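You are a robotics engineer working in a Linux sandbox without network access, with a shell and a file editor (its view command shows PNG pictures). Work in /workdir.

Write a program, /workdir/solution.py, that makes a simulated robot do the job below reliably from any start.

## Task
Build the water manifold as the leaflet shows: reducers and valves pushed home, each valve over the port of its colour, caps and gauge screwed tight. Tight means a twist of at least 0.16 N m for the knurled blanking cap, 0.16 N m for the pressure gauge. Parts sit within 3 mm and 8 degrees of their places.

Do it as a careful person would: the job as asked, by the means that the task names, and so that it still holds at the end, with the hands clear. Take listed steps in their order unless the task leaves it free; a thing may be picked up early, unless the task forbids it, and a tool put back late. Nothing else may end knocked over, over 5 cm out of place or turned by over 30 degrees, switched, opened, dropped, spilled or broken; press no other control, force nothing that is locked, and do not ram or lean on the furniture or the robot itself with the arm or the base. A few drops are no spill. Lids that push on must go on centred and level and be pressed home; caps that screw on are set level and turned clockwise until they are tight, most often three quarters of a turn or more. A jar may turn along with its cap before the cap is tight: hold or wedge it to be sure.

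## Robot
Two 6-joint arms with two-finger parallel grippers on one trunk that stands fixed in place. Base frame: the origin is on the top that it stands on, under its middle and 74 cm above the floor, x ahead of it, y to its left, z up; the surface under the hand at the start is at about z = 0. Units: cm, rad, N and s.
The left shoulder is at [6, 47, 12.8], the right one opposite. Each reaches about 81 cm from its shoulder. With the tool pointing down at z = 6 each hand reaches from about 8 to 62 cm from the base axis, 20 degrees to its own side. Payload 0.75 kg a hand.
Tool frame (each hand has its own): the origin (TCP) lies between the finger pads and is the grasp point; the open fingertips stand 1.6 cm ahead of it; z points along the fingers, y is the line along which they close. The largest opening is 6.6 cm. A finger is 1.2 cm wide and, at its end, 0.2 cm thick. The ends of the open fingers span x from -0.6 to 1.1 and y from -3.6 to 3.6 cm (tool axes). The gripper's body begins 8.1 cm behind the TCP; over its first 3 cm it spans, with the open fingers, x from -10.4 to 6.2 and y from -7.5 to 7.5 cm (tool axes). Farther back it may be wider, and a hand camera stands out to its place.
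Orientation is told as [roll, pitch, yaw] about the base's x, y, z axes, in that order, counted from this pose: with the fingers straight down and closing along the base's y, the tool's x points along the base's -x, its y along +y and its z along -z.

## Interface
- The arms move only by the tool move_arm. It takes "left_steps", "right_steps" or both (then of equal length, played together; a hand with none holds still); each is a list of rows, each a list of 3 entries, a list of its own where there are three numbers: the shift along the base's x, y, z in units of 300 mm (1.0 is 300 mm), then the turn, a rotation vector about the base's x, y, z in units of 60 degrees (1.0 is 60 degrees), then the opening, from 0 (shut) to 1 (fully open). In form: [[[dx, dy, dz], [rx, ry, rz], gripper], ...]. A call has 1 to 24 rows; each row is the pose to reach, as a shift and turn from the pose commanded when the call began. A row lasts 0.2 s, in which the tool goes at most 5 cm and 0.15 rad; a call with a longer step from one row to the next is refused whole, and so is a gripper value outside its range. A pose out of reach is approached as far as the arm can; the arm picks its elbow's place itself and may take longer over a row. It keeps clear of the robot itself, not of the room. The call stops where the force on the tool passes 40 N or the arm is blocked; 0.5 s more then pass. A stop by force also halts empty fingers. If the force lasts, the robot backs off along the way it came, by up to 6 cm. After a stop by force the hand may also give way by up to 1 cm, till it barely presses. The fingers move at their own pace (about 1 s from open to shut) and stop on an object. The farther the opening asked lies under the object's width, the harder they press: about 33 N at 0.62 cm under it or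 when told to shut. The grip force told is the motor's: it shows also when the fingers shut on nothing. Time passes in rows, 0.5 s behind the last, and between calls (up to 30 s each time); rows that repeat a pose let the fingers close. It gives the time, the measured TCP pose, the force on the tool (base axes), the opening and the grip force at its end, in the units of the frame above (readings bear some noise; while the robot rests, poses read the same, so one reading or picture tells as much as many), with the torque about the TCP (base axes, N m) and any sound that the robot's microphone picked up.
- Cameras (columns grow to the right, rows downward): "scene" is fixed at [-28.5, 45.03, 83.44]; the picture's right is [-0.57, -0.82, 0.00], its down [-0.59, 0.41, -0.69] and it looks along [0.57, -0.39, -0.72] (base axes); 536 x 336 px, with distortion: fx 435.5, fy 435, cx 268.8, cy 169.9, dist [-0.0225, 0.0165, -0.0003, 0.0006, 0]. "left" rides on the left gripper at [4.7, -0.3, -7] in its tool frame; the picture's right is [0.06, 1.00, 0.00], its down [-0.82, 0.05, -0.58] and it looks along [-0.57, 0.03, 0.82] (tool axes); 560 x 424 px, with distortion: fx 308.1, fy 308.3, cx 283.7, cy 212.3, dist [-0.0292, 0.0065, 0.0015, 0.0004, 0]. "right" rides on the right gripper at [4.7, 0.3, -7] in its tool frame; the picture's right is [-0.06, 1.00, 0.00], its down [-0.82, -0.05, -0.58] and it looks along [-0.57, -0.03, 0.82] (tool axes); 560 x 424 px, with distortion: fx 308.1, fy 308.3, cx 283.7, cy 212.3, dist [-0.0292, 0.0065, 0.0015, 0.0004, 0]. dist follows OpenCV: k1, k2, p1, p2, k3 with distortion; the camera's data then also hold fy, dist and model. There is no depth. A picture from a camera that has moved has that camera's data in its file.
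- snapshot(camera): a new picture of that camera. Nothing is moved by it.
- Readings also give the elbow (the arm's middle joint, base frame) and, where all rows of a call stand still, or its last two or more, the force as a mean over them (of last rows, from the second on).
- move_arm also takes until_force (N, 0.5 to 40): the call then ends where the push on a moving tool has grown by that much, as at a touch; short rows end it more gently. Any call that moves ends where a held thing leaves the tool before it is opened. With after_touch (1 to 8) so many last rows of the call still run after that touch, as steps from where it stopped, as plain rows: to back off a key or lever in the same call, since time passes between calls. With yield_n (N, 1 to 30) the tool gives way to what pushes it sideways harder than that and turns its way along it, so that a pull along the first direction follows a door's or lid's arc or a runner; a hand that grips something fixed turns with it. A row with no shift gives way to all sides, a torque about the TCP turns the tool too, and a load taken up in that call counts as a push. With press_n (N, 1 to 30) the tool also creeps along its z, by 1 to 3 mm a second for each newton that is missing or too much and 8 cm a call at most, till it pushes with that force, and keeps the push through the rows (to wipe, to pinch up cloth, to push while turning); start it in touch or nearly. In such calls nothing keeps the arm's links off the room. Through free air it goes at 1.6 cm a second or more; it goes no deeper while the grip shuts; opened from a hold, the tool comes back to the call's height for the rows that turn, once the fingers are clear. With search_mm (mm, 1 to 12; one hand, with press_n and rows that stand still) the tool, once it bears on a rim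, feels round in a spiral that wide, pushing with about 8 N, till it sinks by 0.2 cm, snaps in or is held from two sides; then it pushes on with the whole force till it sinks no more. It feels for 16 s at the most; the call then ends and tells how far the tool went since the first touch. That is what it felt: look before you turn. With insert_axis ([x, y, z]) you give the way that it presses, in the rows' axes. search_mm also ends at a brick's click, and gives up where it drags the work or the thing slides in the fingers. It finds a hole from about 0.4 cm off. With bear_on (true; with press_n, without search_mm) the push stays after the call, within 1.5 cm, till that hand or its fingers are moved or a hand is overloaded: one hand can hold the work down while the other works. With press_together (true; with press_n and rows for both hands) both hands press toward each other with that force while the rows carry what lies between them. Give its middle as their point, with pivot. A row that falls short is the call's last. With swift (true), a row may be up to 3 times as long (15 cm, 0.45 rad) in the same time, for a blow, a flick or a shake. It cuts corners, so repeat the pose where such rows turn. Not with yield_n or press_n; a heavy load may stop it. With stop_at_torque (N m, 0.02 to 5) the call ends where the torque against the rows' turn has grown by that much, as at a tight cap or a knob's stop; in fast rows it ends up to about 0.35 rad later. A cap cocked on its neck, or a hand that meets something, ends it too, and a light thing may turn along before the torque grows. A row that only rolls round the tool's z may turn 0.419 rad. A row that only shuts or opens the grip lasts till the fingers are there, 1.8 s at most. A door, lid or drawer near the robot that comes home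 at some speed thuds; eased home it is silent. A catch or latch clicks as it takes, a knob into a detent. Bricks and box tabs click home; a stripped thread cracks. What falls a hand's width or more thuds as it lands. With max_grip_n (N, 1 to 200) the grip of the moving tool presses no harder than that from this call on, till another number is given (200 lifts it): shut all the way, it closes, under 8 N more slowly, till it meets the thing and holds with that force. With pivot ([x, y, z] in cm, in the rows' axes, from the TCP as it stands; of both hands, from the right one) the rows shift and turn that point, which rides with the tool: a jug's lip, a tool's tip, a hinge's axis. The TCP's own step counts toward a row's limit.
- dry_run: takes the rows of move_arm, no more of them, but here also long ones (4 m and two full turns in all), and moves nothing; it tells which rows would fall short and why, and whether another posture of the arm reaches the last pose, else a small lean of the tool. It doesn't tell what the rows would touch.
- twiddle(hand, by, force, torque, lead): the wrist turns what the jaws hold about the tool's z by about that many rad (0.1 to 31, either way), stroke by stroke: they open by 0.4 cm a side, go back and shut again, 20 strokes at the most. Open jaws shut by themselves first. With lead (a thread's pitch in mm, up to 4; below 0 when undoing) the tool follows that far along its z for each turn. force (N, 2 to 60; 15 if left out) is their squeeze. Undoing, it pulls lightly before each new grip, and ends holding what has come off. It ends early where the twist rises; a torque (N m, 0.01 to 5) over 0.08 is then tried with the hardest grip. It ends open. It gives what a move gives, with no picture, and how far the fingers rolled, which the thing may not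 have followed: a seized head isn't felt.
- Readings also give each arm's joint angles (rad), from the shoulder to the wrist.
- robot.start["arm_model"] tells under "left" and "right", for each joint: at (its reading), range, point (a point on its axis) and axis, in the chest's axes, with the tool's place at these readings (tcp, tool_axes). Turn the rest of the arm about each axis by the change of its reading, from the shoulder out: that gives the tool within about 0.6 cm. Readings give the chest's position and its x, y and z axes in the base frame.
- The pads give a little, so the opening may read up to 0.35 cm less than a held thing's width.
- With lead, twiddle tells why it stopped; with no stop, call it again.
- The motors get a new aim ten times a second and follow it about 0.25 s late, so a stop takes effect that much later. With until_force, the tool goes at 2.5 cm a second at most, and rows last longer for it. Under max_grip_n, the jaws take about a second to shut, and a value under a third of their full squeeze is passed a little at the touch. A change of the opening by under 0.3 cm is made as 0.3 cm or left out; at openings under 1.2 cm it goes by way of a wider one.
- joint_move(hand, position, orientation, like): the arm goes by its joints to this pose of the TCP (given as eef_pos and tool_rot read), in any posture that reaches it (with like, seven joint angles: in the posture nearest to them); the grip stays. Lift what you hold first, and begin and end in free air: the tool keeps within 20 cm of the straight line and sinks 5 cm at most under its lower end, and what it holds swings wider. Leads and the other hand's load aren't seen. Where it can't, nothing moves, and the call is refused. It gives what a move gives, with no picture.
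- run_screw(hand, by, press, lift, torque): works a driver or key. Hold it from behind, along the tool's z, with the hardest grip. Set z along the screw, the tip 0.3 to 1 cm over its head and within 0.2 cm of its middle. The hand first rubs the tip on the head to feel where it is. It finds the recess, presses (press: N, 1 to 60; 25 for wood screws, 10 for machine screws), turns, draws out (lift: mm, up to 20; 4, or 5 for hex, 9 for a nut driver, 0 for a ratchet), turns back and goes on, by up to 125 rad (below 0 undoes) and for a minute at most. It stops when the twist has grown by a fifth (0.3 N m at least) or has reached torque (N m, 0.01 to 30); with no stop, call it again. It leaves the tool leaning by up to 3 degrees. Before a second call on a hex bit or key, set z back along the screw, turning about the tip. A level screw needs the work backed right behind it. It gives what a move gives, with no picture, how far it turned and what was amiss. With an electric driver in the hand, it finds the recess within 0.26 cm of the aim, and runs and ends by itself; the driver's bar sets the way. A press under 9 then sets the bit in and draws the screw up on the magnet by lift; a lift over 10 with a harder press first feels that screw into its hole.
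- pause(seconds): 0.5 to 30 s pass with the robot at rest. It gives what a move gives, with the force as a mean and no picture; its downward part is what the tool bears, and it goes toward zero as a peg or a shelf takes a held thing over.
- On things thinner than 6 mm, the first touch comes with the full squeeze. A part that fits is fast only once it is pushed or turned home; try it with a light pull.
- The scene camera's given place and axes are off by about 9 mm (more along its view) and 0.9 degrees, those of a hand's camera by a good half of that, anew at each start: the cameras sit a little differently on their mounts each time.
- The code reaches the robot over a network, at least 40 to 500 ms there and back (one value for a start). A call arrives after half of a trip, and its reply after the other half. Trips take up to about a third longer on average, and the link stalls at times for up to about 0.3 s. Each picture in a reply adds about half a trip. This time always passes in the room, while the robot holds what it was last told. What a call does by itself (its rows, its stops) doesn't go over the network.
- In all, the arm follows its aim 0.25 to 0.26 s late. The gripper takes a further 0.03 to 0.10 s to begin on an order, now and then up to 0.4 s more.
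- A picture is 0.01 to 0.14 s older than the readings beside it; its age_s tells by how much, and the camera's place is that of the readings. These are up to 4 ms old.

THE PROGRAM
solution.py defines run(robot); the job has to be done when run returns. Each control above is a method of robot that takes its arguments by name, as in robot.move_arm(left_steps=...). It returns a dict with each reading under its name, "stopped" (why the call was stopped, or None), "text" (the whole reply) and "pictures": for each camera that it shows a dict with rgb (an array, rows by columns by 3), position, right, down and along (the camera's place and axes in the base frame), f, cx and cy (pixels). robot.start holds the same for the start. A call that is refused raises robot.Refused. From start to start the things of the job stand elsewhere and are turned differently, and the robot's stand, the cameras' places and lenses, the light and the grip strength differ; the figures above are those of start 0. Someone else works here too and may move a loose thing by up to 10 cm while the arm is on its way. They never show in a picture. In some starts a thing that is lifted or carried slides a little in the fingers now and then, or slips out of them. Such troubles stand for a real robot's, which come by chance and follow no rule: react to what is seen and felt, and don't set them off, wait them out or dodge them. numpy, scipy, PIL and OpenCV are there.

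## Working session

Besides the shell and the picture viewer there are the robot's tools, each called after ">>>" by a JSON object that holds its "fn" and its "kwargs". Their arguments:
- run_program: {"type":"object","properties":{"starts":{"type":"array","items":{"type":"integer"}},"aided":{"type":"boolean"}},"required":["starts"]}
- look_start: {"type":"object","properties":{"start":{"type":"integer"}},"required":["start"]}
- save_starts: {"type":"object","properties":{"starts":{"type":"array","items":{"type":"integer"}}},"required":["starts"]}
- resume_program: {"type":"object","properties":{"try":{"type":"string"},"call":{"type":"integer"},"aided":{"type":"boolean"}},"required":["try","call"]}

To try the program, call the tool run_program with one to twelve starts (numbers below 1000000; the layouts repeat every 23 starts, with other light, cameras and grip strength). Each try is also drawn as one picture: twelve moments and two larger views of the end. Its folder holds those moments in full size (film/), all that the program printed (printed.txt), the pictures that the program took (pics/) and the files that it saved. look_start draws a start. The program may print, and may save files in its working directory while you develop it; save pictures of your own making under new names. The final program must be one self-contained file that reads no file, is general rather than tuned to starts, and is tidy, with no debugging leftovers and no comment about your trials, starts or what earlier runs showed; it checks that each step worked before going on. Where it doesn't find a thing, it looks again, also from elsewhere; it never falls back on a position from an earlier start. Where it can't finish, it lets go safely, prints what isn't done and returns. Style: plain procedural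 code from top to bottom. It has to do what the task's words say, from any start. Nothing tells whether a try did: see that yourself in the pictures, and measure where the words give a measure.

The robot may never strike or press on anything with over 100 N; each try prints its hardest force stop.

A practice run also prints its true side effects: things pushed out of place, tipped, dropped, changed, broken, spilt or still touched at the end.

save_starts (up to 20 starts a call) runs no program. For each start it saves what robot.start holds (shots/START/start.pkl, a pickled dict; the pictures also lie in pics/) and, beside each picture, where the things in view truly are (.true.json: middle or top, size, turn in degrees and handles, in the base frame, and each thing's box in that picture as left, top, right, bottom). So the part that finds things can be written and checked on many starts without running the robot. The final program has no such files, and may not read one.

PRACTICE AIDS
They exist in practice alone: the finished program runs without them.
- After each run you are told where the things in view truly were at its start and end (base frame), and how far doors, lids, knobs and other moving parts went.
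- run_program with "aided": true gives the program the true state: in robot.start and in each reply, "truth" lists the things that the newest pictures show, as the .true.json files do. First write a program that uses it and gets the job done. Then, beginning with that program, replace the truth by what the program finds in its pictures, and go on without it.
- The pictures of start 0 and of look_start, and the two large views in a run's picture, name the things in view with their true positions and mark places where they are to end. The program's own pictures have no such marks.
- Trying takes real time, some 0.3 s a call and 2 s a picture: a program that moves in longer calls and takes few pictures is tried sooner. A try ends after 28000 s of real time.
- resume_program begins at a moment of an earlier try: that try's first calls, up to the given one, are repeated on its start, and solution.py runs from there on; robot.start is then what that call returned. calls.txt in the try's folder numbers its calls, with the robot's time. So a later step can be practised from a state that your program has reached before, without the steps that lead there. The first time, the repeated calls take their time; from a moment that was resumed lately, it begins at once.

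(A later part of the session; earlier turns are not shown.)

```bash
cd /workdir && cat src/60_clear.py src/70_plan.py src/75_survey.py
```

```text
# ---------------------------------------------------------------- keeping clear

SEATED = dict(gauge=6.6, reducer=8.7, valve=13.2, cap=15.6)  # height of each part's middle when it is home
STEPS = [("gauge", "stud")] + [(name or colour, colour) for name in ("reducer", None, "cap") for colour in COLOURS]


@functools.lru_cache(maxsize=None)
def hand_balls(opening):
    """Balls that cover a gripper, in its tool frame; they are the more generous the farther from the fingertips."""
    balls = []
    for back in (0.15, 0.45, 0.85, 1.4, 2.1, 3.0, 4.2, 5.7, 7.5):
        radius = min(0.125 + 0.25 * back, 1.5)
        xs = np.linspace(-0.3 - 0.17 * back + 0.7 * radius, 0.85 + 0.24 * back - 0.7 * radius, 4 if back < 1 else 2)
        balls += [[x, side * (opening / 2 + radius), 1.6 - back, radius + 0.05 * back] for side in (1, -1) for x in xs]
    balls += [[x, y, -9.2, 2.0] for x in (-1.5, 1.5) for y in np.linspace(-6, 6, 6)]
    balls += [[4.7, 0, -8, 2.0], [-4.5, 0, -11, 2.6], [-8.3, 1, -10.5, 3.0], [-8.3, -1, -10.5, 3.0]]
    return np.array(balls + [[0, 0, z, 4.0] for z in (-12.5, -15, -17.5, -20)])


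def arm_balls(hand, q, opening, held=None, whole=False):
    elbow, wrist, pos, rot, _ = links(hand, q)
    local = hand_balls(round(opening, 1))
    if held:
        local = np.r_[local, spine(held)]
    arm = np.r_[np.linspace(wrist, elbow, 8), np.linspace(elbow, shoulder(hand), 8 * whole)]
    return np.r_[np.c_[local[:, :3] @ rot.T + pos, local[:, 3]], np.c_[arm, np.full(len(arm), 3.6)]]


def present_balls(job, hand, q, whole=False):
    held = job[hand]["holds"]
    return arm_balls(hand, q, job["reply"][hand + "_grip_width"] if held else job[hand]["opening"], held, whole)


def seated_part(job, name, station):
    """A part where it is to end; a valve's lever points to the labels."""
    pos = on_manifold(job["manifold"], [0, STATIONS[station], SEATED[kind_of(name)]])
    return dict(name=name, station=station, pose=(pos, turn_z(job["manifold"][2] + np.pi)))


def surroundings(job, without=None, more=()):
    """The boxes and balls on the bench, leaving out one loose part or counting in parts yet to be mounted."""
    boxes = list(job["scenery"])
    if job["manifold"] is not None:
        for y, half in ((0, [5, 20, 1.2]), (0, [1.9, 18.8, 4.8]), (0, [2.7, 12, 3]), (3.5, [1.7, 12.2, 7.4]), (-14, [0.8, 0.8, 6.3])):
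            boxes.append(box(on_manifold(job["manifold"], [0, y, 0]), half, turn_z(job["manifold"][2])))
    parts = [part for part in job["parts"] + job["mounted"] + list(more) if part is not without]
    return boxes, np.concatenate([spine(part) for part in parts] + [[[0, 0, -99, 0]]])


def with_arm(world, balls):
    return world[0], np.r_[world[1], balls]


def clearance(world, balls):
    return min(box_gap(world[0], balls), gap_between(balls, world[1]))


def travel(job, hand, pose):
    """Move the tool to a pose along a way that keeps clear of all that is known."""
    start, goal = joints(job, hand), joints_for(hand, *pose)
    if goal is None:
        raise RuntimeError(f"the {hand} arm doesn't reach {np.round(pose[0])}")
    other = OTHER[hand]
    world = with_arm(surroundings(job), present_balls(job, other, joints(job, other), whole=True))
    ends = [(forward(hand, q)[0], clearance(world, present_balls(job, hand, q)) - 0.4) for q in (start, goal)]

    def clear(q):
        pos = forward(hand, q)[0]
        margin = min([2.2] + [gap + 0.12 * np.linalg.norm(pos - end) for end, gap in ends])
        return clearance(world, present_balls(job, hand, q)) > margin

    lift, draws = -SHOULDER, np.random.default_rng(0)
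    ways = [[]] + [way for up in (0.12, 0.24, 0.4) for way in (
        [(start + goal) / 2 + up * lift], [start + up * lift], [goal + up * lift], [start + up * lift, goal + up * lift])]
    for scatter in np.linspace(0.3, 1.5, 150):
        ways.append([end + 0.25 * lift + scatter * draws.normal(0, [0.2, 0.15, 0.2, 0.2, 0.2, 0.1]) for end in (start, goal)])
    for way in ways:
        stops = [start] + [np.clip(q, JOINT_LOW, JOINT_HIGH) for q in way] + [goal]
        if all(clear(q) for a, b in zip(stops, stops[1:]) for q in steps_between(hand, a, b, 2.0)):
            return follow(job, hand, stops[1:])
    raise RuntimeError(f"the {hand} arm has no clear way to {np.round(pose[0])}")


def park(job, hand):
    home = np.array([22.0, 38.0 * SIDE[hand], 27.0])
    if np.linalg.norm(tool_pose(job, hand)[0] - home) > 4:
        travel(job, hand, (home, TOOL_DOWN))


# ---------------------------------------------------------------- choosing grasps and places

HOVER = 9.0


def grip_points(part, to_move):
    """Ways to pinch a resting part: (cost, point, closing direction, width, depths, most side lean, only to drag).

    A grip that is only to move the part needn't suit the hand-over or the screwing.
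    """
    kind, (pos, rot) = kind_of(part["name"]), part["pose"]
    if kind not in LYING:
        height, width, depths = (1.1, 3.2, (0.65, 0.35)) if kind == "cap" else (2.2, 5.0, (0.8,))
        return [(0, np.r_[pos[:2], height], turn_z(yaw)[:, 1], width, depths, 0, False)
                for yaw in np.radians(np.arange(0, 360, 15))]
    along = rot[:, 2]
    across = np.cross(along, UP)
    if kind == "reducer":
        spots = [(0, pos - 1.5 * along, across, 2.2, (0.75, 0.45), 20, False), (1, pos - 2.6 * along, across, 2.2, (0.75, 0.45), 20, False)]
        extra = [(2, pos - 0.6 * along, across, 2.2, (0.45,), 20, False), (3, pos + 1.3 * along, across, 1.5, (0.6, 0.35), 20, False),
                 (30, pos - 1.5 * along, across, 2.2, (-0.4,), 0, True)]
    else:
        middle = pos + 0.65 * rot[:, 0]
        spots = [(0, middle - 0.3 * along, across, 4.1, (0.85, 0.65), 10, False)]
        extra = [(3, pos, along, 5.6, (0.9, 0.5), 0, False), (30, middle, across, 4.1, (-0.3,), 0, True)]
    spots += extra if to_move else []
    return [(cost + flip, point, sign * closing, *rest) for cost, point, closing, *rest in spots for sign, flip in ((1, 0), (-1, 4))]


def best_grasp(job, hand, part, to_move, world):
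    """The best grasp of a resting part that the arm reaches and that touches nothing else, or None."""
    lying = kind_of(part["name"]) in LYING
    if np.linalg.norm(part["pose"][0] - shoulder(hand)) > 76:
        return None
    world = world[0], world[1][np.r_[np.linalg.norm(world[1][:-1, :3] - part["pose"][0], axis=1) < 24, True]]
    attitudes = [(cost + (pitch / 14) ** 2 + (lean / 10) ** 2, pitch, lean, *grip, drag)
                 for cost, *grip, most, drag in grip_points(part, to_move)
                 for pitch in ((0, 14, -14, 28, -28, 42, -42) if lying or to_move else (0,))
                 for lean in (0, 10, -10, 20, -20) if abs(lean) <= most]
    best, now = None, joints(job, hand)
    for cost, pitch, lean, point, closing, width, depths, drag in sorted(attitudes, key=lambda option: option[0]):
        if best and cost > best["cost"]:
            break
        rot = frame(-UP, np.cross(closing, -UP)) @ turn_x(np.radians(lean)) @ turn_y(np.radians(pitch))
        if lying and not to_move and rot[:, 2] @ part["pose"][1][:, 2] < -0.1:
            continue  # the hand would lean over the end that the other hand is to take
        for depth, (spare, aside) in itertools.product(depths, ((1.6, 0), (1.0, 0), (1.4, 0.4), (1.4, -0.4))):
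            opening = min(width + spare, FULL_OPENING)
            pose = point + rot @ [-0.3 * lying, aside, depth - 1.6], rot
            way = [joints_for(hand, *backed(pose, back)) for back in (HOVER, 0, 1.2, 3, 6)]
            if any(q is None for q in way):
                break
            gap = np.inf if (opening - width) / 2 - abs(aside) > 0.29 else 0.0
            for q in way:
                gap = min(gap, clearance(world, arm_balls(hand, q, opening))) if gap > 0.1 else gap
            total = (cost + 2 * (1.6 - spare) + 3 * abs(aside) + 3 * (depths[0] - depth) + 25 * max(0.6 - gap, 0) ** 2
                     + 0.1 * np.linalg.norm(way[0] - now) + 3 * max(0.7 - way[0][2], 0))
            if gap > 0.1 and (best is None or total < best["cost"]):
                best = dict(cost=total, pose=pose, opening=opening, width=width, drag=drag,
                            in_hand=chain(reverse((pose[0] - aside * rot[:, 1], rot)), part["pose"]))
    return best


def within_reach(hand, pose, pivot):
    """A tool pose, leant about a point toward the shoulder as little as is needed for the arm to reach it."""
    hinge = np.cross(unit((pivot - shoulder(hand)) * [1, 1, 0]), UP)
    leant = [chain((pivot, turn(lean * hinge)), (pose[0] - pivot, pose[1])) for lean in np.radians(np.arange(0, 31, 3))]
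    return next((option for option in leant if joints_for(hand, option[0] + 0.7 * UP, option[1]) is not None), pose)


def reaches(job, hand, name, station):
    """Whether an arm can set a part onto a station with its tool upright."""
    pos = seated_part(job, name, station)["pose"][0] + 5.5 * UP
    return joints_for(hand, pos, TOOL_DOWN) is not None


def pickers(job, name, station):
    """The hands that may pick a part for a station: what lies has to go through a hand-over."""
    return [OTHER[hand] if kind_of(name) in LYING else hand for hand in SIDE if reaches(job, hand, name, station)]


def free_place(job, hand, part, in_hand, opening, takers, world):
    """Where a hand can put a part down so that one of the takers can pick it for use: the part's pose, or None."""
    ground = world[0][1:], world[1]
    spots = []
    for spot in level_grid((4, 54, -34, 34.1), 2.0, part["pose"][0][2]).reshape(-1, 3):
        far = max(np.linalg.norm(spot - shoulder(hand)), min(np.linalg.norm(spot - shoulder(taker)) for taker in takers))
        if far < 72:
            room = min(clearance(ground, np.array([[*spot, 0]])), clearance(ground, np.array([[*spot[:2], 13, 4]])) + 1)
            spots.append((max(far - 56, 0) + 0.03 * far - min(room, 8), room, spot))
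    for _, room, spot in sorted(spots, key=lambda option: option[0])[:60]:
        options = []
        for yaw in np.radians(np.arange(0, 360, 30)):
            placed = dict(part, pose=(spot, turn_z(yaw) @ part["pose"][1]))
            way = [joints_for(hand, *backed(chain(placed["pose"], reverse(in_hand)), back)) for back in (0, 3, HOVER)]
            if any(q is None for q in way) or clearance(ground, spine(placed)) < 1.5:
                continue
            if min(clearance(ground, arm_balls(hand, q, opening)) for q in way) > 0.8:
                grasps = [best_grasp(job, taker, placed, False, world) for taker in takers]
                options += [(grasp["cost"], placed["pose"]) for grasp in grasps if grasp and grasp["cost"] < 9]
                if options and kind_of(part["name"]) not in LYING:
                    break
        if options:
            return min(options, key=lambda option: option[0])[1]
    return None


def taker_pose(name, part_pose, side=1):
    """The pose of a hand that holds a reducer or valve by its upper end, with its camera on the part's +x side."""
    kind = kind_of(name)
    return chain(part_pose, (np.array([-0.15 * side, 0, 2.5 if kind == "reducer" else 2.7]), np.diag([side, -side, -1.0])))


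def plan_hand_over(job, giver):
    """Where the giver is to hold its part out, and on which side of it the taker's camera is to be."""
    taker, held, world = OTHER[giver], job[giver]["holds"], surroundings(job)
    plans = []
    for x, z, azimuth, tilt in itertools.product((30, 25, 35), (24, 28), (-25, -45, 0), (45, 35, 55)):
        toward = turn_z(np.radians(azimuth) * SIDE[giver]) @ [0, -SIDE[giver], 0]
        axis = toward * np.sin(np.radians(tilt)) + UP * np.cos(np.radians(tilt))
        own = frame(held["pose"][1][:, 2], np.array([0, 0, 1.0]))
        rot = frame(axis, toward) @ own.T
        pose = np.array([x, 0, z]) - rot @ held["pose"][0], rot
        giving = [joints_for(giver, *backed(pose, back)) for back in (0, 7)]
        for side in (1,) if held["name"] in COLOURS else (1, -1):
            grip = taker_pose(held["name"], chain(pose, held["pose"]), side)
            taking = [joints_for(taker, *backed(grip, back)) for back in (0, 8)]
            if any(q is None for q in giving + taking):
                continue
            gives, takes = present_balls(job, giver, giving[0]), arm_balls(taker, taking[0], 4.6)
            room = min(clearance(world, gives), clearance(world, takes), 4.0)
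            apart = gap_between(arm_balls(giver, giving[0], job["reply"][giver + "_grip_width"]), takes)
            slack = min(np.min(np.r_[q - JOINT_LOW, JOINT_HIGH - q]) for q in giving + taking)
            if room > 1.5 and apart > -0.5:
                plans.append((room + 6 * min(slack, 0.35) - abs(tilt - 45) / 30 - abs(x - 30) / 20 - z / 40, pose, side))
    if not plans:
        raise RuntimeError("no place for the hand-over")
    return max(plans, key=lambda plan: plan[0])[1:]


# ---------------------------------------------------------------- looking over the bench

# The left hand's lookouts as x, y, z (cm), yaw and lean (degrees); the right hand's are their mirror images.
LOOKOUTS = ((30, 44, 26, -8, 20), (40, 28, 25, -60, 10), (27, 9, 25, -10, 14), (20, 16, 21, -71, 0),
            (25, 18, 30, -116, 16), (22, 9, 28, 160, 20), (19, 26, 28, -175, 15))
LOOKOUT_SHIFTS = ((0, 0, 0), (-3, 4, 4), (4, 6, 2))


def lookouts(hand, shift):
    side = SIDE[hand]
    poses = [(np.add((x, y, z), shift) * [1.0, side, 1], turn_z(np.radians(side * yaw)) @ turn_y(np.radians(lean)) @ TOOL_DOWN)
             for x, y, z, yaw, lean in LOOKOUTS]
    return [within_reach(hand, pose, pose[0]) for pose in poses]


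def manifold_lookouts(job, hand, count=6):
    """Poses from which a hand's camera sees the manifold, in postures as unlike as can be."""
    draws, world, options = np.random.default_rng(0), surroundings(job), []
    for _ in range(600):
        target = on_manifold(job["manifold"], [-1, draws.uniform(-12, 12), 4])
        rot = turn([*draws.uniform(-0.5, 0.5, 2), 0]) @ turn_z(draws.uniform(-np.pi, np.pi)) @ TOOL_DOWN
        pos = target - rot @ (draws.uniform(20, 28) * unit([-0.35, 0, 0.94]) + job[hand]["seat"][:3])
        q = joints_for(hand, pos, rot)
        if q is not None and q[4] > 0.5 and clearance(world, arm_balls(hand, q, FULL_OPENING)) > 4:
            options.append(q)
    chosen = options[:1]
    while 0 < len(chosen) < count:
        chosen.append(max(options, key=lambda q: min(np.linalg.norm((q - c) * [2, 2, 2, 2, 2, 0.6]) for c in chosen)))
    return [forward(hand, q) for q in sorted(chosen, key=lambda q: q[5])]


def tour(job, hand, poses, camera):
    """Views from those of the poses that an empty hand can take safely."""
    views = []
    set_opening(job, hand, FULL_OPENING)
    for pose in poses:
        q = joints_for(hand, *pose)
        if q is not None and clearance(surroundings(job), present_balls(job, hand, q)) > 1.5:
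            travel(job, hand, pose)
            views.append(camera(job, hand))
    park(job, hand)
    return views


def take_stock(job, views):
    job["scenery"], job["parts"] = find_scenery(job, views), []
    for part in find_parts(job, views):
        known = sum(other["name"] == part["name"] for other in job["parts"] + job["mounted"])
        if known < (len(COLOURS) if part["name"] in ALIKE else 1):
            job["parts"].append(part)


def first_survey(job):
    """Find the manifold, calibrate the arms on it, and find everything else."""
    views = []
    for hand in SIDE:
        park(job, hand)
    for shift in LOOKOUT_SHIFTS:
        views += [view for hand in SIDE for view in tour(job, hand, lookouts(hand, shift), take_picture)]
        if calibrate(job, views) > 0.6:
            break
    else:
        raise RuntimeError("the manifold isn't found")
    take_stock(job, views)
    close = [view for hand in SIDE for view in tour(job, hand, manifold_lookouts(job, hand), take_picture)]
    calibrate(job, views + close)
    take_stock(job, views)


def search(job, name):
    """Look over the whole bench again, from other places each time, till a part of this name is seen."""
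    views = []
    for shift in LOOKOUT_SHIFTS:
        views += [view for hand in SIDE for view in tour(job, hand, lookouts(hand, shift), look)]
        take_stock(job, views)
        if any(part["name"] == name for part in job["parts"]):
            return
    raise RuntimeError(f"no loose {label(name)} is to be seen")


def update_parts(job, view, centre, reach=14):
    """Bring the list of loose parts up to date with what a close view shows round a place."""
    def plain(part):
        pixels = project(view, spine(part)[:, :3])
        return np.mean(in_picture(view, pixels, 8) & (sample(view["fingers"], pixels) == 0)) > 0.9

    def gone(part):
        wood = view["masks"]["wood"].astype(np.uint8) * (view["fingers"] == 0)
        return sample(wood, project(view, spine(part)[:, :3])).mean() > 0.6

    def replaced(old):
        return any(gap_between(spine(old), spine(new)) < -0.7 or old["name"] == new["name"] not in ALIKE for new in found)

    area = (centre[0] - reach, centre[0] + reach, centre[1] - reach, centre[1] + reach)
    found = [part for part in find_parts(job, [view], area) if part["score"] > 0.65 and plain(part)]
    job["parts"] = found + [part for part in job["parts"] if not gone(part) and not replaced(part)]
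```

```bash
cd /workdir && cat src/80_handle.py src/85_mount.py src/90_run.py
```

```text
# ---------------------------------------------------------------- picking, moving and handing over

SURE = 0.4


def grip(job, hand, width):
    """Shut the fingers; tells whether they met a thing of about this width."""
    return abs(set_opening(job, hand, 0) - (width - 0.12)) < 0.4


def look_at_held(job, hand):
    """Measure how the held part sits in the fingers now; returns the view, with that part masked."""
    held = job[hand]["holds"]
    if job["reply"][hand + "_grip_width"] < 0.8:
        raise RuntimeError(f"the {label(held['name'])} slipped out of the {hand} hand")
    view = look(job, hand)
    for scale in (1, 2.5):
        pose, sureness = locate(view, held["name"], chain(view["tool"], held["pose"]), view["tool"][1],
                                scale * np.array([0.3, 0.08, 0.3]), scale * np.array([1.5, 6, 2]))
        if sureness > SURE:
            held["pose"] = chain(reverse(view["tool"]), pose)
            mask_balls(view, spine(dict(held, pose=pose)))
            return view
    raise RuntimeError(f"the {label(held['name'])} isn't seen in the {hand} hand")


def withdraw(job, hand, opening, distance):
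    """Let go, and draw the hand back along its fingers."""
    relax(job, hand)
    set_opening(job, hand, opening)
    job[hand]["holds"] = None
    slide(job, hand, -distance * tool_pose(job, hand)[1][:, 2], 1.5)


def choose_grasp(job, parts, hands, to_move):
    """The best of all grasps of these parts with these hands, as (hand, part), or None."""
    options = [(best_grasp(job, hand, part, to_move, surroundings(job, part)), hand, part) for part in parts for hand in hands]
    options = [option for option in options if option[0]]
    return min(options, key=lambda option: option[0]["cost"])[1:] if options else None


def find_again(job, hand, part):
    """Look for a loose part where it was seen last; returns it as it lies now, or None."""
    view = look(job, hand)
    update_parts(job, view, part["pose"][0])
    near = [other for other in job["parts"]
            if other["name"] == part["name"] and np.linalg.norm(other["pose"][0] - part["pose"][0]) < 3]
    if not near:
        return None
    pose, sureness = locate_resting(view, near[0])
    if sureness < SURE:
        job["parts"] = [other for other in job["parts"] if other is not near[0]]
        return None
    near[0]["pose"] = pose
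    return near[0]


def pick(job, hand, part, to_move):
    """Take a loose part off the bench; False where it has been moved, or could only be dragged into the open."""
    park(job, OTHER[hand])
    grasp = best_grasp(job, hand, part, to_move, surroundings(job, part))
    for _ in range(3):
        hover = backed(grasp["pose"], HOVER)
        set_opening(job, hand, grasp["opening"])
        travel(job, hand, hover)
        part = find_again(job, hand, part)
        grasp = part and best_grasp(job, hand, part, to_move, surroundings(job, part))
        if not grasp:
            return False
        if np.linalg.norm(turn_vector(hover[1].T @ grasp["pose"][1])) < 0.2:
            break
    set_opening(job, hand, grasp["opening"])
    settle(job, hand, *backed(grasp["pose"], HOVER), 1.0)
    settle(job, hand, *backed(grasp["pose"], 2.6), 0.3)
    seen, sureness = locate_resting(look(job, hand), part)
    moved = seen[0] - part["pose"][0]
    there = sureness > SURE and np.linalg.norm(moved) < 0.7
    if not (there and settle(job, hand, grasp["pose"][0] + moved, grasp["pose"][1]) < 0.4 and grip(job, hand, grasp["width"])):
        withdraw(job, hand, grasp["opening"], HOVER)
        return False
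    if grasp["drag"]:
        away = (part["pose"][0] - on_manifold(job["manifold"], [0, 0, 0])) * [1, 0, 0]
        slide(job, hand, 3 * unit(away), 0.4)
        withdraw(job, hand, grasp["opening"], HOVER)
        find_again(job, hand, dict(part, pose=(part["pose"][0] + 3 * unit(away), part["pose"][1])))
        return False
    job["parts"] = [other for other in job["parts"] if other is not part]
    job[hand]["holds"] = dict(name=part["name"], pose=grasp["in_hand"], lay=part["pose"], opening=grasp["opening"])
    slide(job, hand, 3 * UP)
    slide(job, hand, -5 * grasp["pose"][1][:, 2], 1.5)
    look_at_held(job, hand)
    return True


def put_down(job, hand, takers):
    """Lay the held part on a free spot from which one of the takers can pick it for use."""
    held = job[hand]["holds"]
    for _ in range(3):
        world = surroundings(job, more=[seated_part(job, name, station) for name, station in STEPS])
        pose = free_place(job, hand, dict(held, pose=held["lay"]), held["pose"], held["opening"], takers, world)
        if pose is None:
            break
        travel(job, hand, backed(chain(pose, reverse(held["pose"])), HOVER))
        update_parts(job, look_at_held(job, hand), pose[0])
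        placed = dict(name=held["name"], pose=pose)
        if gap_between(spine(placed), surroundings(job)[1]) > 1.2:
            tool = chain(pose, reverse(held["pose"]))
            settle(job, hand, *backed(tool, 2), 0.5)
            settle(job, hand, *tool, 0.2, 3)
            withdraw(job, hand, held["opening"], HOVER)
            job["parts"].append(placed)
            return
    raise RuntimeError(f"no free spot for the {label(held['name'])}")


def relocate(job, parts, takers):
    """Move one of these parts to where one of the takers can pick it for use."""
    choice = choose_grasp(job, parts, SIDE, True)
    if choice is None:
        raise RuntimeError(f"the {label(parts[0]['name'])} can't be gripped where it lies")
    if pick(job, *choice, True):
        put_down(job, choice[0], takers)


def clear_the_way(job):
    """Move the parts that the hands could no longer get at once the manifold is built up."""
    stacks = [seated_part(job, name, station) for name, station in STEPS]

    def hemmed_in(part):
        grasps = [best_grasp(job, hand, part, False, surroundings(job, part, stacks)) for hand in SIDE]
        return part["name"] != "gauge" and not any(grasp and grasp["cost"] < 16 for grasp in grasps)

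    for _ in range(8):
        parts = [part for part in job["parts"] if hemmed_in(part)]
        choice = choose_grasp(job, parts, SIDE, True)
        if choice is None:
            return
        name = choice[1]["name"]
        relocate(job, [choice[1]], pickers(job, name, name) if name in COLOURS else list(SIDE))


def hand_over(job, giver):
    """Pass a reducer or valve to the other hand, which takes it end on by its upper end."""
    taker, held = OTHER[giver], job[giver]["holds"]
    name = held["name"]
    width = TOP_WIDTH[kind_of(name)]
    pose, side = plan_hand_over(job, giver)
    travel(job, giver, pose)
    look_at_held(job, giver)
    part = chain(tool_pose(job, giver), held["pose"])
    set_opening(job, taker, width + 2.1)
    travel(job, taker, backed(taker_pose(name, part, side), 7))
    for back, spread in ((3.4, 0.4), (0, 0.2)):
        part, sureness = locate(look(job, taker), name, part, part[1], [spread] * 3, [2, 2, 3])
        if sureness < SURE:
            raise RuntimeError(f"the {taker} hand doesn't see the {label(name)} that is held out to it")
        settle(job, taker, *backed(taker_pose(name, part, side), back), 0.15 + 0.04 * back)
    if not grip(job, taker, width):
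        withdraw(job, taker, width + 2.1, 7)
        raise RuntimeError(f"the {taker} hand missed the {label(name)}")
    job[taker]["holds"] = dict(name=name, pose=chain(reverse(taker_pose(name, part, side)), part), opening=width + 2.1)
    withdraw(job, giver, job["reply"][giver + "_grip_width"] + 1.8, 7)
    park(job, giver)


def fetch(job, name, station):
    """Get a part upright into a hand that reaches the station; returns that hand."""
    hands = pickers(job, name, station)
    for _ in range(8):
        parts = [part for part in job["parts"] if part["name"] == name]
        choice = choose_grasp(job, parts, hands, False)
        if not parts:
            search(job, name)
        elif choice is None:
            relocate(job, parts, hands)
        elif pick(job, *choice, False):
            if kind_of(name) not in LYING:
                return choice[0]
            hand_over(job, choice[0])
            return OTHER[choice[0]]
    raise RuntimeError(f"the {label(name)} couldn't be picked up")


# ---------------------------------------------------------------- mounting

BOTTOM = dict(gauge=-1.6, reducer=-3.7, valve=-2.78, cap=-0.8)
STROKE = 5.5
TIGHT = 0.25  # N m; well over the 0.16 that is asked, since the readings are rough


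def upright(job, hand, foot, wound=False):
    """The tool pose that has the held part upright with its lower end at a point.

    A valve's lever points to the labels; a wound wrist has a whole stroke before it.
    """
    name, (pos, rot) = job[hand]["holds"]["name"], job[hand]["holds"]["pose"]
    kind = kind_of(name)
    own = frame(rot[:, 2] if kind in LYING else -UP, rot[:, 0] if kind == "valve" else np.array([1.0, 0, 0]))
    tool = turn_z(job["manifold"][2] + np.pi) @ own.T
    if wound:
        tool = wound_back(hand, foot + 2 * UP)
    return foot - tool @ (pos + BOTTOM[kind] * rot[:, 2]), tool


def wound_back(hand, pos):
    """The axes of an upright tool at a place, with the last joint turned back by half a stroke."""
    q = inverse(hand, pos, TOOL_DOWN)
    return forward(hand, np.r_[q[:5], SIDE[hand] * STROKE / 2])[1]


def top_part(job, station):
    return next((part for part in job["mounted"][::-1] if part["station"] == station), None)


def known_mouth(job, station):
    """The middle of the port, stud, reducer or valve that takes the next part at a station."""
    below = top_part(job, station)
    if below:
        return below["pose"][0] + SHAPES[kind_of(below["name"])][-1][1] * below["pose"][1][:, 2]
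    return on_manifold(job["manifold"], [0, STATIONS[station], STUD_TOP if station == "stud" else RING_TOP])


def locate_mounted(view, part, kind=None):
    kind = "plugged" if part["name"] == "reducer" else kind
    return locate(view, part["name"], part["pose"], np.eye(3), [0.25, 0.25, 0.08], [0.5, 0.5, 4], kind)


def seen_mouth(job, view, station):
    """The mouth of a station as a view shows it, or None."""
    below = top_part(job, station)
    if below:
        (pos, rot), sureness = locate_mounted(view, below)
        return pos + SHAPES[kind_of(below["name"])][-1][1] * rot[:, 2] if sureness > SURE else None

    def outline(values, view):
        points, tangents, visible = manifold_outline(values, view)
        return points + values[3] * UP, tangents, visible & (np.linalg.norm((points - mouth)[:, :2], axis=1) < 13)

    mouth, start = known_mouth(job, station), np.r_[job["manifold"], 0]
    fits = [fit_outline([view], outline, start, np.array([0.3, 0.3, 0.005, 0.15]), (4, 3, 2, 2), start + [x, y, 0, 0])
            for x in (0, 0.25, -0.25) for y in (0, 0.25, -0.25)]
    values, share, met = max(fits, key=lambda fit: fit[2])
    return on_manifold(values, [0, STATIONS[station], mouth[2] + values[3]]) if share > 0.55 and met > 30 else None


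def sight_mouth(job, hand, station):
    """Look past the held part at the mouth of a station; returns where that is."""
    name, mouth = job[hand]["holds"]["name"], known_mouth(job, station)
    for aside in (3, -3, 4):
        foot = mouth + [-1, aside * SIDE[hand], 7 if name == "gauge" else 5]
        travel(job, hand, within_reach(hand, upright(job, hand, foot), mouth))
        seen = seen_mouth(job, look_at_held(job, hand), station)
        if seen is not None:
            return seen
    raise RuntimeError(f"the place for the {label(name)} isn't seen")


def enter(job, hand, station):
    """Lower the held part into or over the mouth of a station, feeling for it if need be; returns that mouth."""
    name = job[hand]["holds"]["name"]
    for _ in range(4):
        mouth = sight_mouth(job, hand, station)
        touch, rot = upright(job, hand, mouth, kind_of(name) not in LYING)
        travel(job, hand, (touch + 2.2 * UP, rot))
        settle(job, hand, touch + 0.5 * UP, rot, 0.11, 8)
        nudge(job, hand, inverse(hand, touch - 0.6 * UP, rot))
        if tool_pose(job, hand)[0][2] > touch[2] - 0.33:
            press(job, hand, 8, 6, search_mm=4)
        sunk = touch - tool_pose(job, hand)[0]
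        if sunk[2] > 0.33 and np.linalg.norm(sunk[:2]) < 0.6:
            return mouth
        relax(job, hand)
        slide(job, hand, 3 * UP)
    raise RuntimeError(f"the {label(name)} doesn't go onto its place")


def inspect(job, hand, part, kind=None):
    """Look at a mounted part from above and note its pose; tells whether it is seen at its place."""
    top = part["pose"][0] + SHAPES[kind or kind_of(part["name"])][-1][1] * UP
    set_opening(job, hand, FULL_OPENING)
    for aside in (0, 2 * SIDE[hand]):
        travel(job, hand, within_reach(hand, (top + [-1.5, aside, 6], TOOL_DOWN), top))
        pose, sureness = locate_mounted(look(job, hand), part, kind)
        if sureness > SURE:
            part["pose"] = pose
            return abs(pose[0][2] - SEATED[kind_of(part["name"])]) < 0.6
    return False


def snapped(job):
    """Whether the part was heard to snap home, and not to pop out again since."""
    return job["heard"].rfind("snap") > job["heard"].rfind("pop")


def plug_in(job, hand, station):
    """Set the held reducer or valve into its place and push it till it snaps home."""
    held = job[hand]["holds"]
    part = seated_part(job, held["name"], station)
    job["heard"] = ""
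    enter(job, hand, station)
    for force in (15, 25, 30):
        if not snapped(job):
            press(job, hand, force, 9)
    job["mounted"].append(part)
    withdraw(job, hand, held["opening"], 4)
    inspect(job, hand, part)
    if not snapped(job):
        push_home(job, hand, part)


def push_home(job, hand, part):
    """Push on a part's upper end with the fingers shut, harder than a grip on it could."""
    top = known_mouth(job, part["station"])
    pos, rot = top + [0.27, 0, 1.6], TOOL_DOWN
    travel(job, hand, (pos + 2.5 * UP, rot))
    set_opening(job, hand, 0)
    settle(job, hand, pos + 0.4 * UP, rot)
    press(job, hand, 30, 10)
    for _ in range(4):
        if snapped(job) or send(job, hand, [row(job, hand, -0.3 * UP)] * 2)["stopped"]:
            break
    withdraw(job, hand, 0, 4)


def grip_again(job, hand, name, centre):
    """Open, turn the wrist back, and take hold of the cap or gauge anew."""
    width = TOP_WIDTH[name]
    pos = np.r_[centre[:2], SEATED[name] + 1.5]
    relax(job, hand)
    set_opening(job, hand, width + 1.6)
    if tool_pose(job, hand)[0][2] < pos[2] - 0.3 or np.linalg.norm(tool_pose(job, hand)[0][:2] - pos[:2]) > 0.4:
        settle(job, hand, pos, frame(-UP, tool_pose(job, hand)[1][:, 0]), 0.25)
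    roll(job, hand, SIDE[hand] * joints(job, hand)[5] - STROKE / 2, 0.4)
    settle(job, hand, pos, wound_back(hand, pos))
    if not grip(job, hand, width):
        raise RuntimeError(f"the {name} isn't where it was set down")


def stroke_left(job, hand):
    return min(STROKE / 2 + SIDE[hand] * joints(job, hand)[5], STROKE)


def steady_twist(job, hand):
    send(job, hand, [row(job, hand)] * 5)
    return twist(job, hand)


def screw_on(job, hand, station):
    """Set the held cap or gauge on its thread and turn it till it is tight."""
    name = job[hand]["holds"]["name"]
    part = seated_part(job, name, station)
    mouth = enter(job, hand, station)
    press(job, hand, 5, 5)
    for _ in range(8):
        if roll(job, hand, stroke_left(job, hand), 0.23, stop_at_torque=0.1)["stopped"]:
            break
        grip_again(job, hand, name, mouth)
    grip_again(job, hand, name, mouth)
    for _ in range(20):
        roll(job, hand, 0.05, 0.05)
        if steady_twist(job, hand) > TIGHT:
            break
    job["mounted"].append(part)
    withdraw(job, hand, TOP_WIDTH[name] + 1.6, 4)


# ---------------------------------------------------------------- the job


def new_job(robot):
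    unseen_bench = box([24.5, 0, 0], [12.5, 33, 8])
    job = dict(robot=robot, reply=robot.start, heard="", manifold=None, parts=[], mounted=[],
               scenery=STAND + [UNSEEN_LEAFLET, unseen_bench])
    for hand in SIDE:
        job[hand] = dict(offset=np.zeros(6), mount=np.zeros(6), gain=np.ones(3), holds=None, opening=FULL_OPENING)
    return job


def mount(job, name, station):
    hand = fetch(job, name, station)
    if kind_of(name) in LYING:
        plug_in(job, hand, station)
    else:
        screw_on(job, hand, station)


def run(robot):
    job = new_job(robot)
    first_survey(job)
    clear_the_way(job)
    for name, station in STEPS:
        mount(job, name, station)
    for hand in SIDE:
        park(job, hand)
```

```bash
cd /workdir && cat tmp/dev.py tmp/x.py tmp/e.py lg.sh
```

```text
# ======== development wrappers (not part of the program)
import time, pickle, traceback, inspect as _insp, os
np.set_printoptions(suppress=True,linewidth=220,precision=2)
T0=time.time(); OUT=open('out.txt','a'); DEPTH=[0]; JOB=[None]; CALLS=[0]; TRUTH=[[]]; PICS=[0]
def log(*a):
    j=JOB[0]; print('%4d %6.1f'%(CALLS[0],j['reply']['clock'] if j else 0),'  '*DEPTH[0]+' '.join(str(x) for x in a),file=OUT,flush=True)
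def brief(x):
    if isinstance(x,dict):
        if 'robot' in x: return ''
        if 'rgb' in x: return 'view'
        if 'name' in x and 'pose' in x: return x['name']+str(np.round(x['pose'][0],1))
        if 'clock' in x: return 'STOP:'+x['stopped'][:90] if x['stopped'] else 'ok'
        return '{}'
    if isinstance(x,np.ndarray): return str(np.round(x,2)) if x.size<7 else ''
    if isinstance(x,(tuple,list)): return '('+','.join(brief(v) for v in x[:4])+')'
    if isinstance(x,(float,np.floating)): return '%.3f'%x
    return str(x)[:20] if not callable(x) else ''
def state(hand):
    j=JOB[0]; r=j['reply']; p,R=tool_pose(j,hand)
    return 'tcp %s z %s q5 %.2f F %s tw %.2f w %.2f %s'%(p,R[:2,2].round(3),joints(j,hand)[5],np.round(r[hand+'_contact_force']).astype(int),twist(j,hand),r[hand+'_grip_width'],r.get('heard') or '')
def wrap(name,enter=False,st=False):
    f=globals()[name]
    def g(*a,**k):
        head=name+' '+' '.join(filter(None,[brief(x) for x in a]+['%s=%s'%(n,brief(v)) for n,v in k.items()]))
        c0=CALLS[0]
        if enter: log('>',head); DEPTH[0]+=1
        try: r=f(*a,**k)
        except Exception as e:
            log('!!',name,repr(e)[:200]); raise
        finally:
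            if enter: DEPTH[0]-=1
        if not enter: log(head,'->',brief(r),'[%d]'%(CALLS[0]-c0),state(a[1]) if st else '')
        elif r is not None: log('<',name,brief(r))
        return r
    globals()[name]=g
class Spy:
    def __init__(s,robot): s.r=robot; s.start=robot.start
    def __getattr__(s,n):
        f=getattr(s.r,n)
        def g(**k):
            r=f(**k); CALLS[0]+=1
            if n=='snapshot': PICS[0]+=1; TRUTH[0]=r.get('truth',[])
            if r.get('stopped') or r.get('heard'): log('   reply:',r.get('stopped'),r.get('heard'))
            return r
        return g
_look=look; VIEWS=[]
def look(job,hand):
    v=_look(job,hand); os.makedirs('views',exist_ok=True); tag='%04d'%CALLS[0]; v['tag']=tag
    keep={k:x for k,x in v.items() if k not in('rgb','masks','fingers')}; keep['rgb']=cv2.imencode('.png',np.clip(v['rgb'][:,:,::-1],0,255).astype(np.uint8))[1]; keep['truth']=TRUTH[0]; keep['fits']=[]
    v['keep']=keep; pickle.dump(keep,open('views/'+tag+'.pkl','wb'))
    return v
_locate=locate
def locate(view,name,pose,axes,shift,tilt,kind=None):
    r=_locate(view,name,pose,axes,shift,tilt,kind); p=r[0]; floor=-9
    if 'keep' in view:
        view['keep']['fits'].append(dict(args=(name,pose,axes,shift,tilt,kind,floor),result=r,fingers=cv2.imencode('.png',view['fingers'])[1])); pickle.dump(view['keep'],open('views/'+view['tag']+'.pkl','wb'))
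    T=sorted([t for t in TRUTH[0] if label(name) in t['name']],key=lambda t:np.linalg.norm(np.array(t['centre'])-p[0]))[:1]
    c=p[0]+(.63*p[1][:,0] if name in COLOURS else 0)
    log('locate',name,kind or '','sure %.2f'%r[1],'at',p[0],'moved',(p[0]-pose[0])@axes,np.degrees(turn_vector(p[1]@pose[1].T)@axes).round(1),'tilt %.1f yaw %.1f'%(np.degrees(np.arccos(p[1][2,2])),np.degrees(np.arctan2(p[1][1,0],p[1][0,0]))),*['| err %s tilt %s yaw %s'%(c-t['centre'],t['tilt'],t['yaw']) for t in T])
    return r
_nudge=nudge
def nudge(job,hand,goal):
    _nudge(job,hand,goal)
    if _insp.stack()[1].function!='settle': log('nudge',forward(hand,goal)[0],state(hand))
_seen=seen_mouth
def seen_mouth(job,view,station):
    r=_seen(job,view,station); log('mouth',station,r,None if r is None else r-known_mouth(job,station)); return r
def checkpoint(job):
    os.makedirs('ck',exist_ok=True); pickle.dump({k:v for k,v in job.items() if k not in('robot','reply')},open('ck/%04d.pkl'%CALLS[0],'wb'))
for n in 'first_survey search clear_the_way relocate pick put_down hand_over fetch enter plug_in push_home screw_on grip_again inspect withdraw mount'.split(): wrap(n,True)
for n in 'settle press roll grip steady_twist'.split(): wrap(n,False,True)
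for n in 'calibrate choose_grasp free_place plan_hand_over'.split(): wrap(n)
def ckwrap(name):
    f=globals()[name]
    def g(job,*a,**k): checkpoint(job); return f(job,*a,**k)
    globals()[name]=g
for n in 'mount plug_in screw_on hand_over clear_the_way'.split(): ckwrap(n)
_stock=take_stock
def take_stock(job,views):
    _stock(job,views); log('stock',job['manifold'],len(views),' '.join('%s(%.0f,%.0f)%.2f'%(p['name'][:3],*p['pose'][0][:2],p['score']) for p in job['parts']))
    for h in SIDE: log('  ',h,np.degrees(job[h]['offset']),job[h]['mount'][:3],np.degrees(job[h]['mount'][3:]))
_new=new_job
def new_job(robot):
    JOB[0]=_new(robot); return JOB[0]
def resumed(robot,path):
    job=JOB[0]=dict(pickle.load(open(path,'rb')),robot=Spy(robot),reply=robot.start); CALLS[0]=int(os.path.basename(path)[:4]); return job
_run=run
def run(robot):
    try: _run(Spy(robot))
    except Exception: log(traceback.format_exc()); print(traceback.format_exc()[-300:])
    log('end real %d pics %d'%(time.time()-T0,PICS[0]))
def tr(job,h,name,tag=''):
    s=job['robot'].snapshot(camera=h); p=tool_pose(job,h)[0]
    T=sorted([t for t in s['truth'] if name in t['name']],key=lambda t:np.linalg.norm(np.array(t['centre'])-p))
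    log(tag,state(h),'M',job['reply'][h+'_moment'],'truth',[(t['centre'],t['yaw'],t['tilt']) for t in T[:1]]); return T[0] if T else None
def cv(job,h,col,tag=''):
    s=job['robot'].snapshot(camera=h); p=tool_pose(job,h)[0]
    c,v=[min([t for t in s['truth'] if n in t['name']],key=lambda t:np.linalg.norm(np.array(t['centre'])-p),default=None) for n in('blanking',col+' valve')]
    log(tag,state(h),'M',job['reply'][h+'_moment'],*(['cap',c['centre'],'valve',v['centre'],v['yaw'],'tilt',v['tilt'],'rel',(c['yaw']-v['yaw']+180)%360-180] if c and v else []))
def regrip_at(job,h,centre,q5):
    pos=np.r_[centre[:2],16.9]; relax(job,h); set_opening(job,h,4.8); settle(job,h,pos,frame(-UP,tool_pose(job,h)[1][:,0]),.25)
    roll(job,h,SIDE[h]*(joints(job,h)[5]-q5)+1e-3,.4); q=inverse(h,pos,TOOL_DOWN); settle(job,h,pos,forward(h,np.r_[q[:5],q5])[1]); grip(job,h,3.2)
def run(robot):
    job=resumed(robot,'/workdir/runs/032_start11/ck/0292.pkl'); h='right'; CALLS[0]=293; c=np.array([22.7,1.27,16])
    try:
        cv(job,h,'green')
        for k in range(4):
            r=roll(job,h,min(2.3,stroke_left(job,h)),.1,stop_at_torque=.06); cv(job,h,'green')
            if r['stopped']: break
            if stroke_left(job,h)<.3: grip_again(job,h,'cap',c)
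        regrip_at(job,h,c,-.2); checkpoint(job); cv(job,h,'green')
        for k in range(5): roll(job,h,.06,.06); cv(job,h,'green','plain')
        y=tool_pose(job,h)[1][:,1]
        for d in (.6,.5,.5):
            send(job,h,[row(job,h,y*d)]*3); cv(job,h,'green','wedge')
            for k in range(4): roll(job,h,.06,.06); cv(job,h,'green','   ')
        send(job,h,[row(job,h,-y*1.6)]*3); cv(job,h,'green','unwedge')
    except Exception: log(traceback.format_exc())
#!/bin/bash
# lg.sh RUN FROMCALL [TOCALL]: the newest stretch of a run's log
awk -v a=${2:-0} -v b=${3:-99999} '$1 ~ /^[0-9]+$/ {c=$1; if (c<last) n=0; last=c} c>=a && c<=b {L[n++]=$0} END{for(i=0;i<n;i++) print L[i]}' /workdir/runs/$1*/out.txt | sed -E 's/ +/ /g; s/\[ /[/g; s/ \]/]/g; s/the commanded pose is.*one//' | cut -c1-${W:-210}
```

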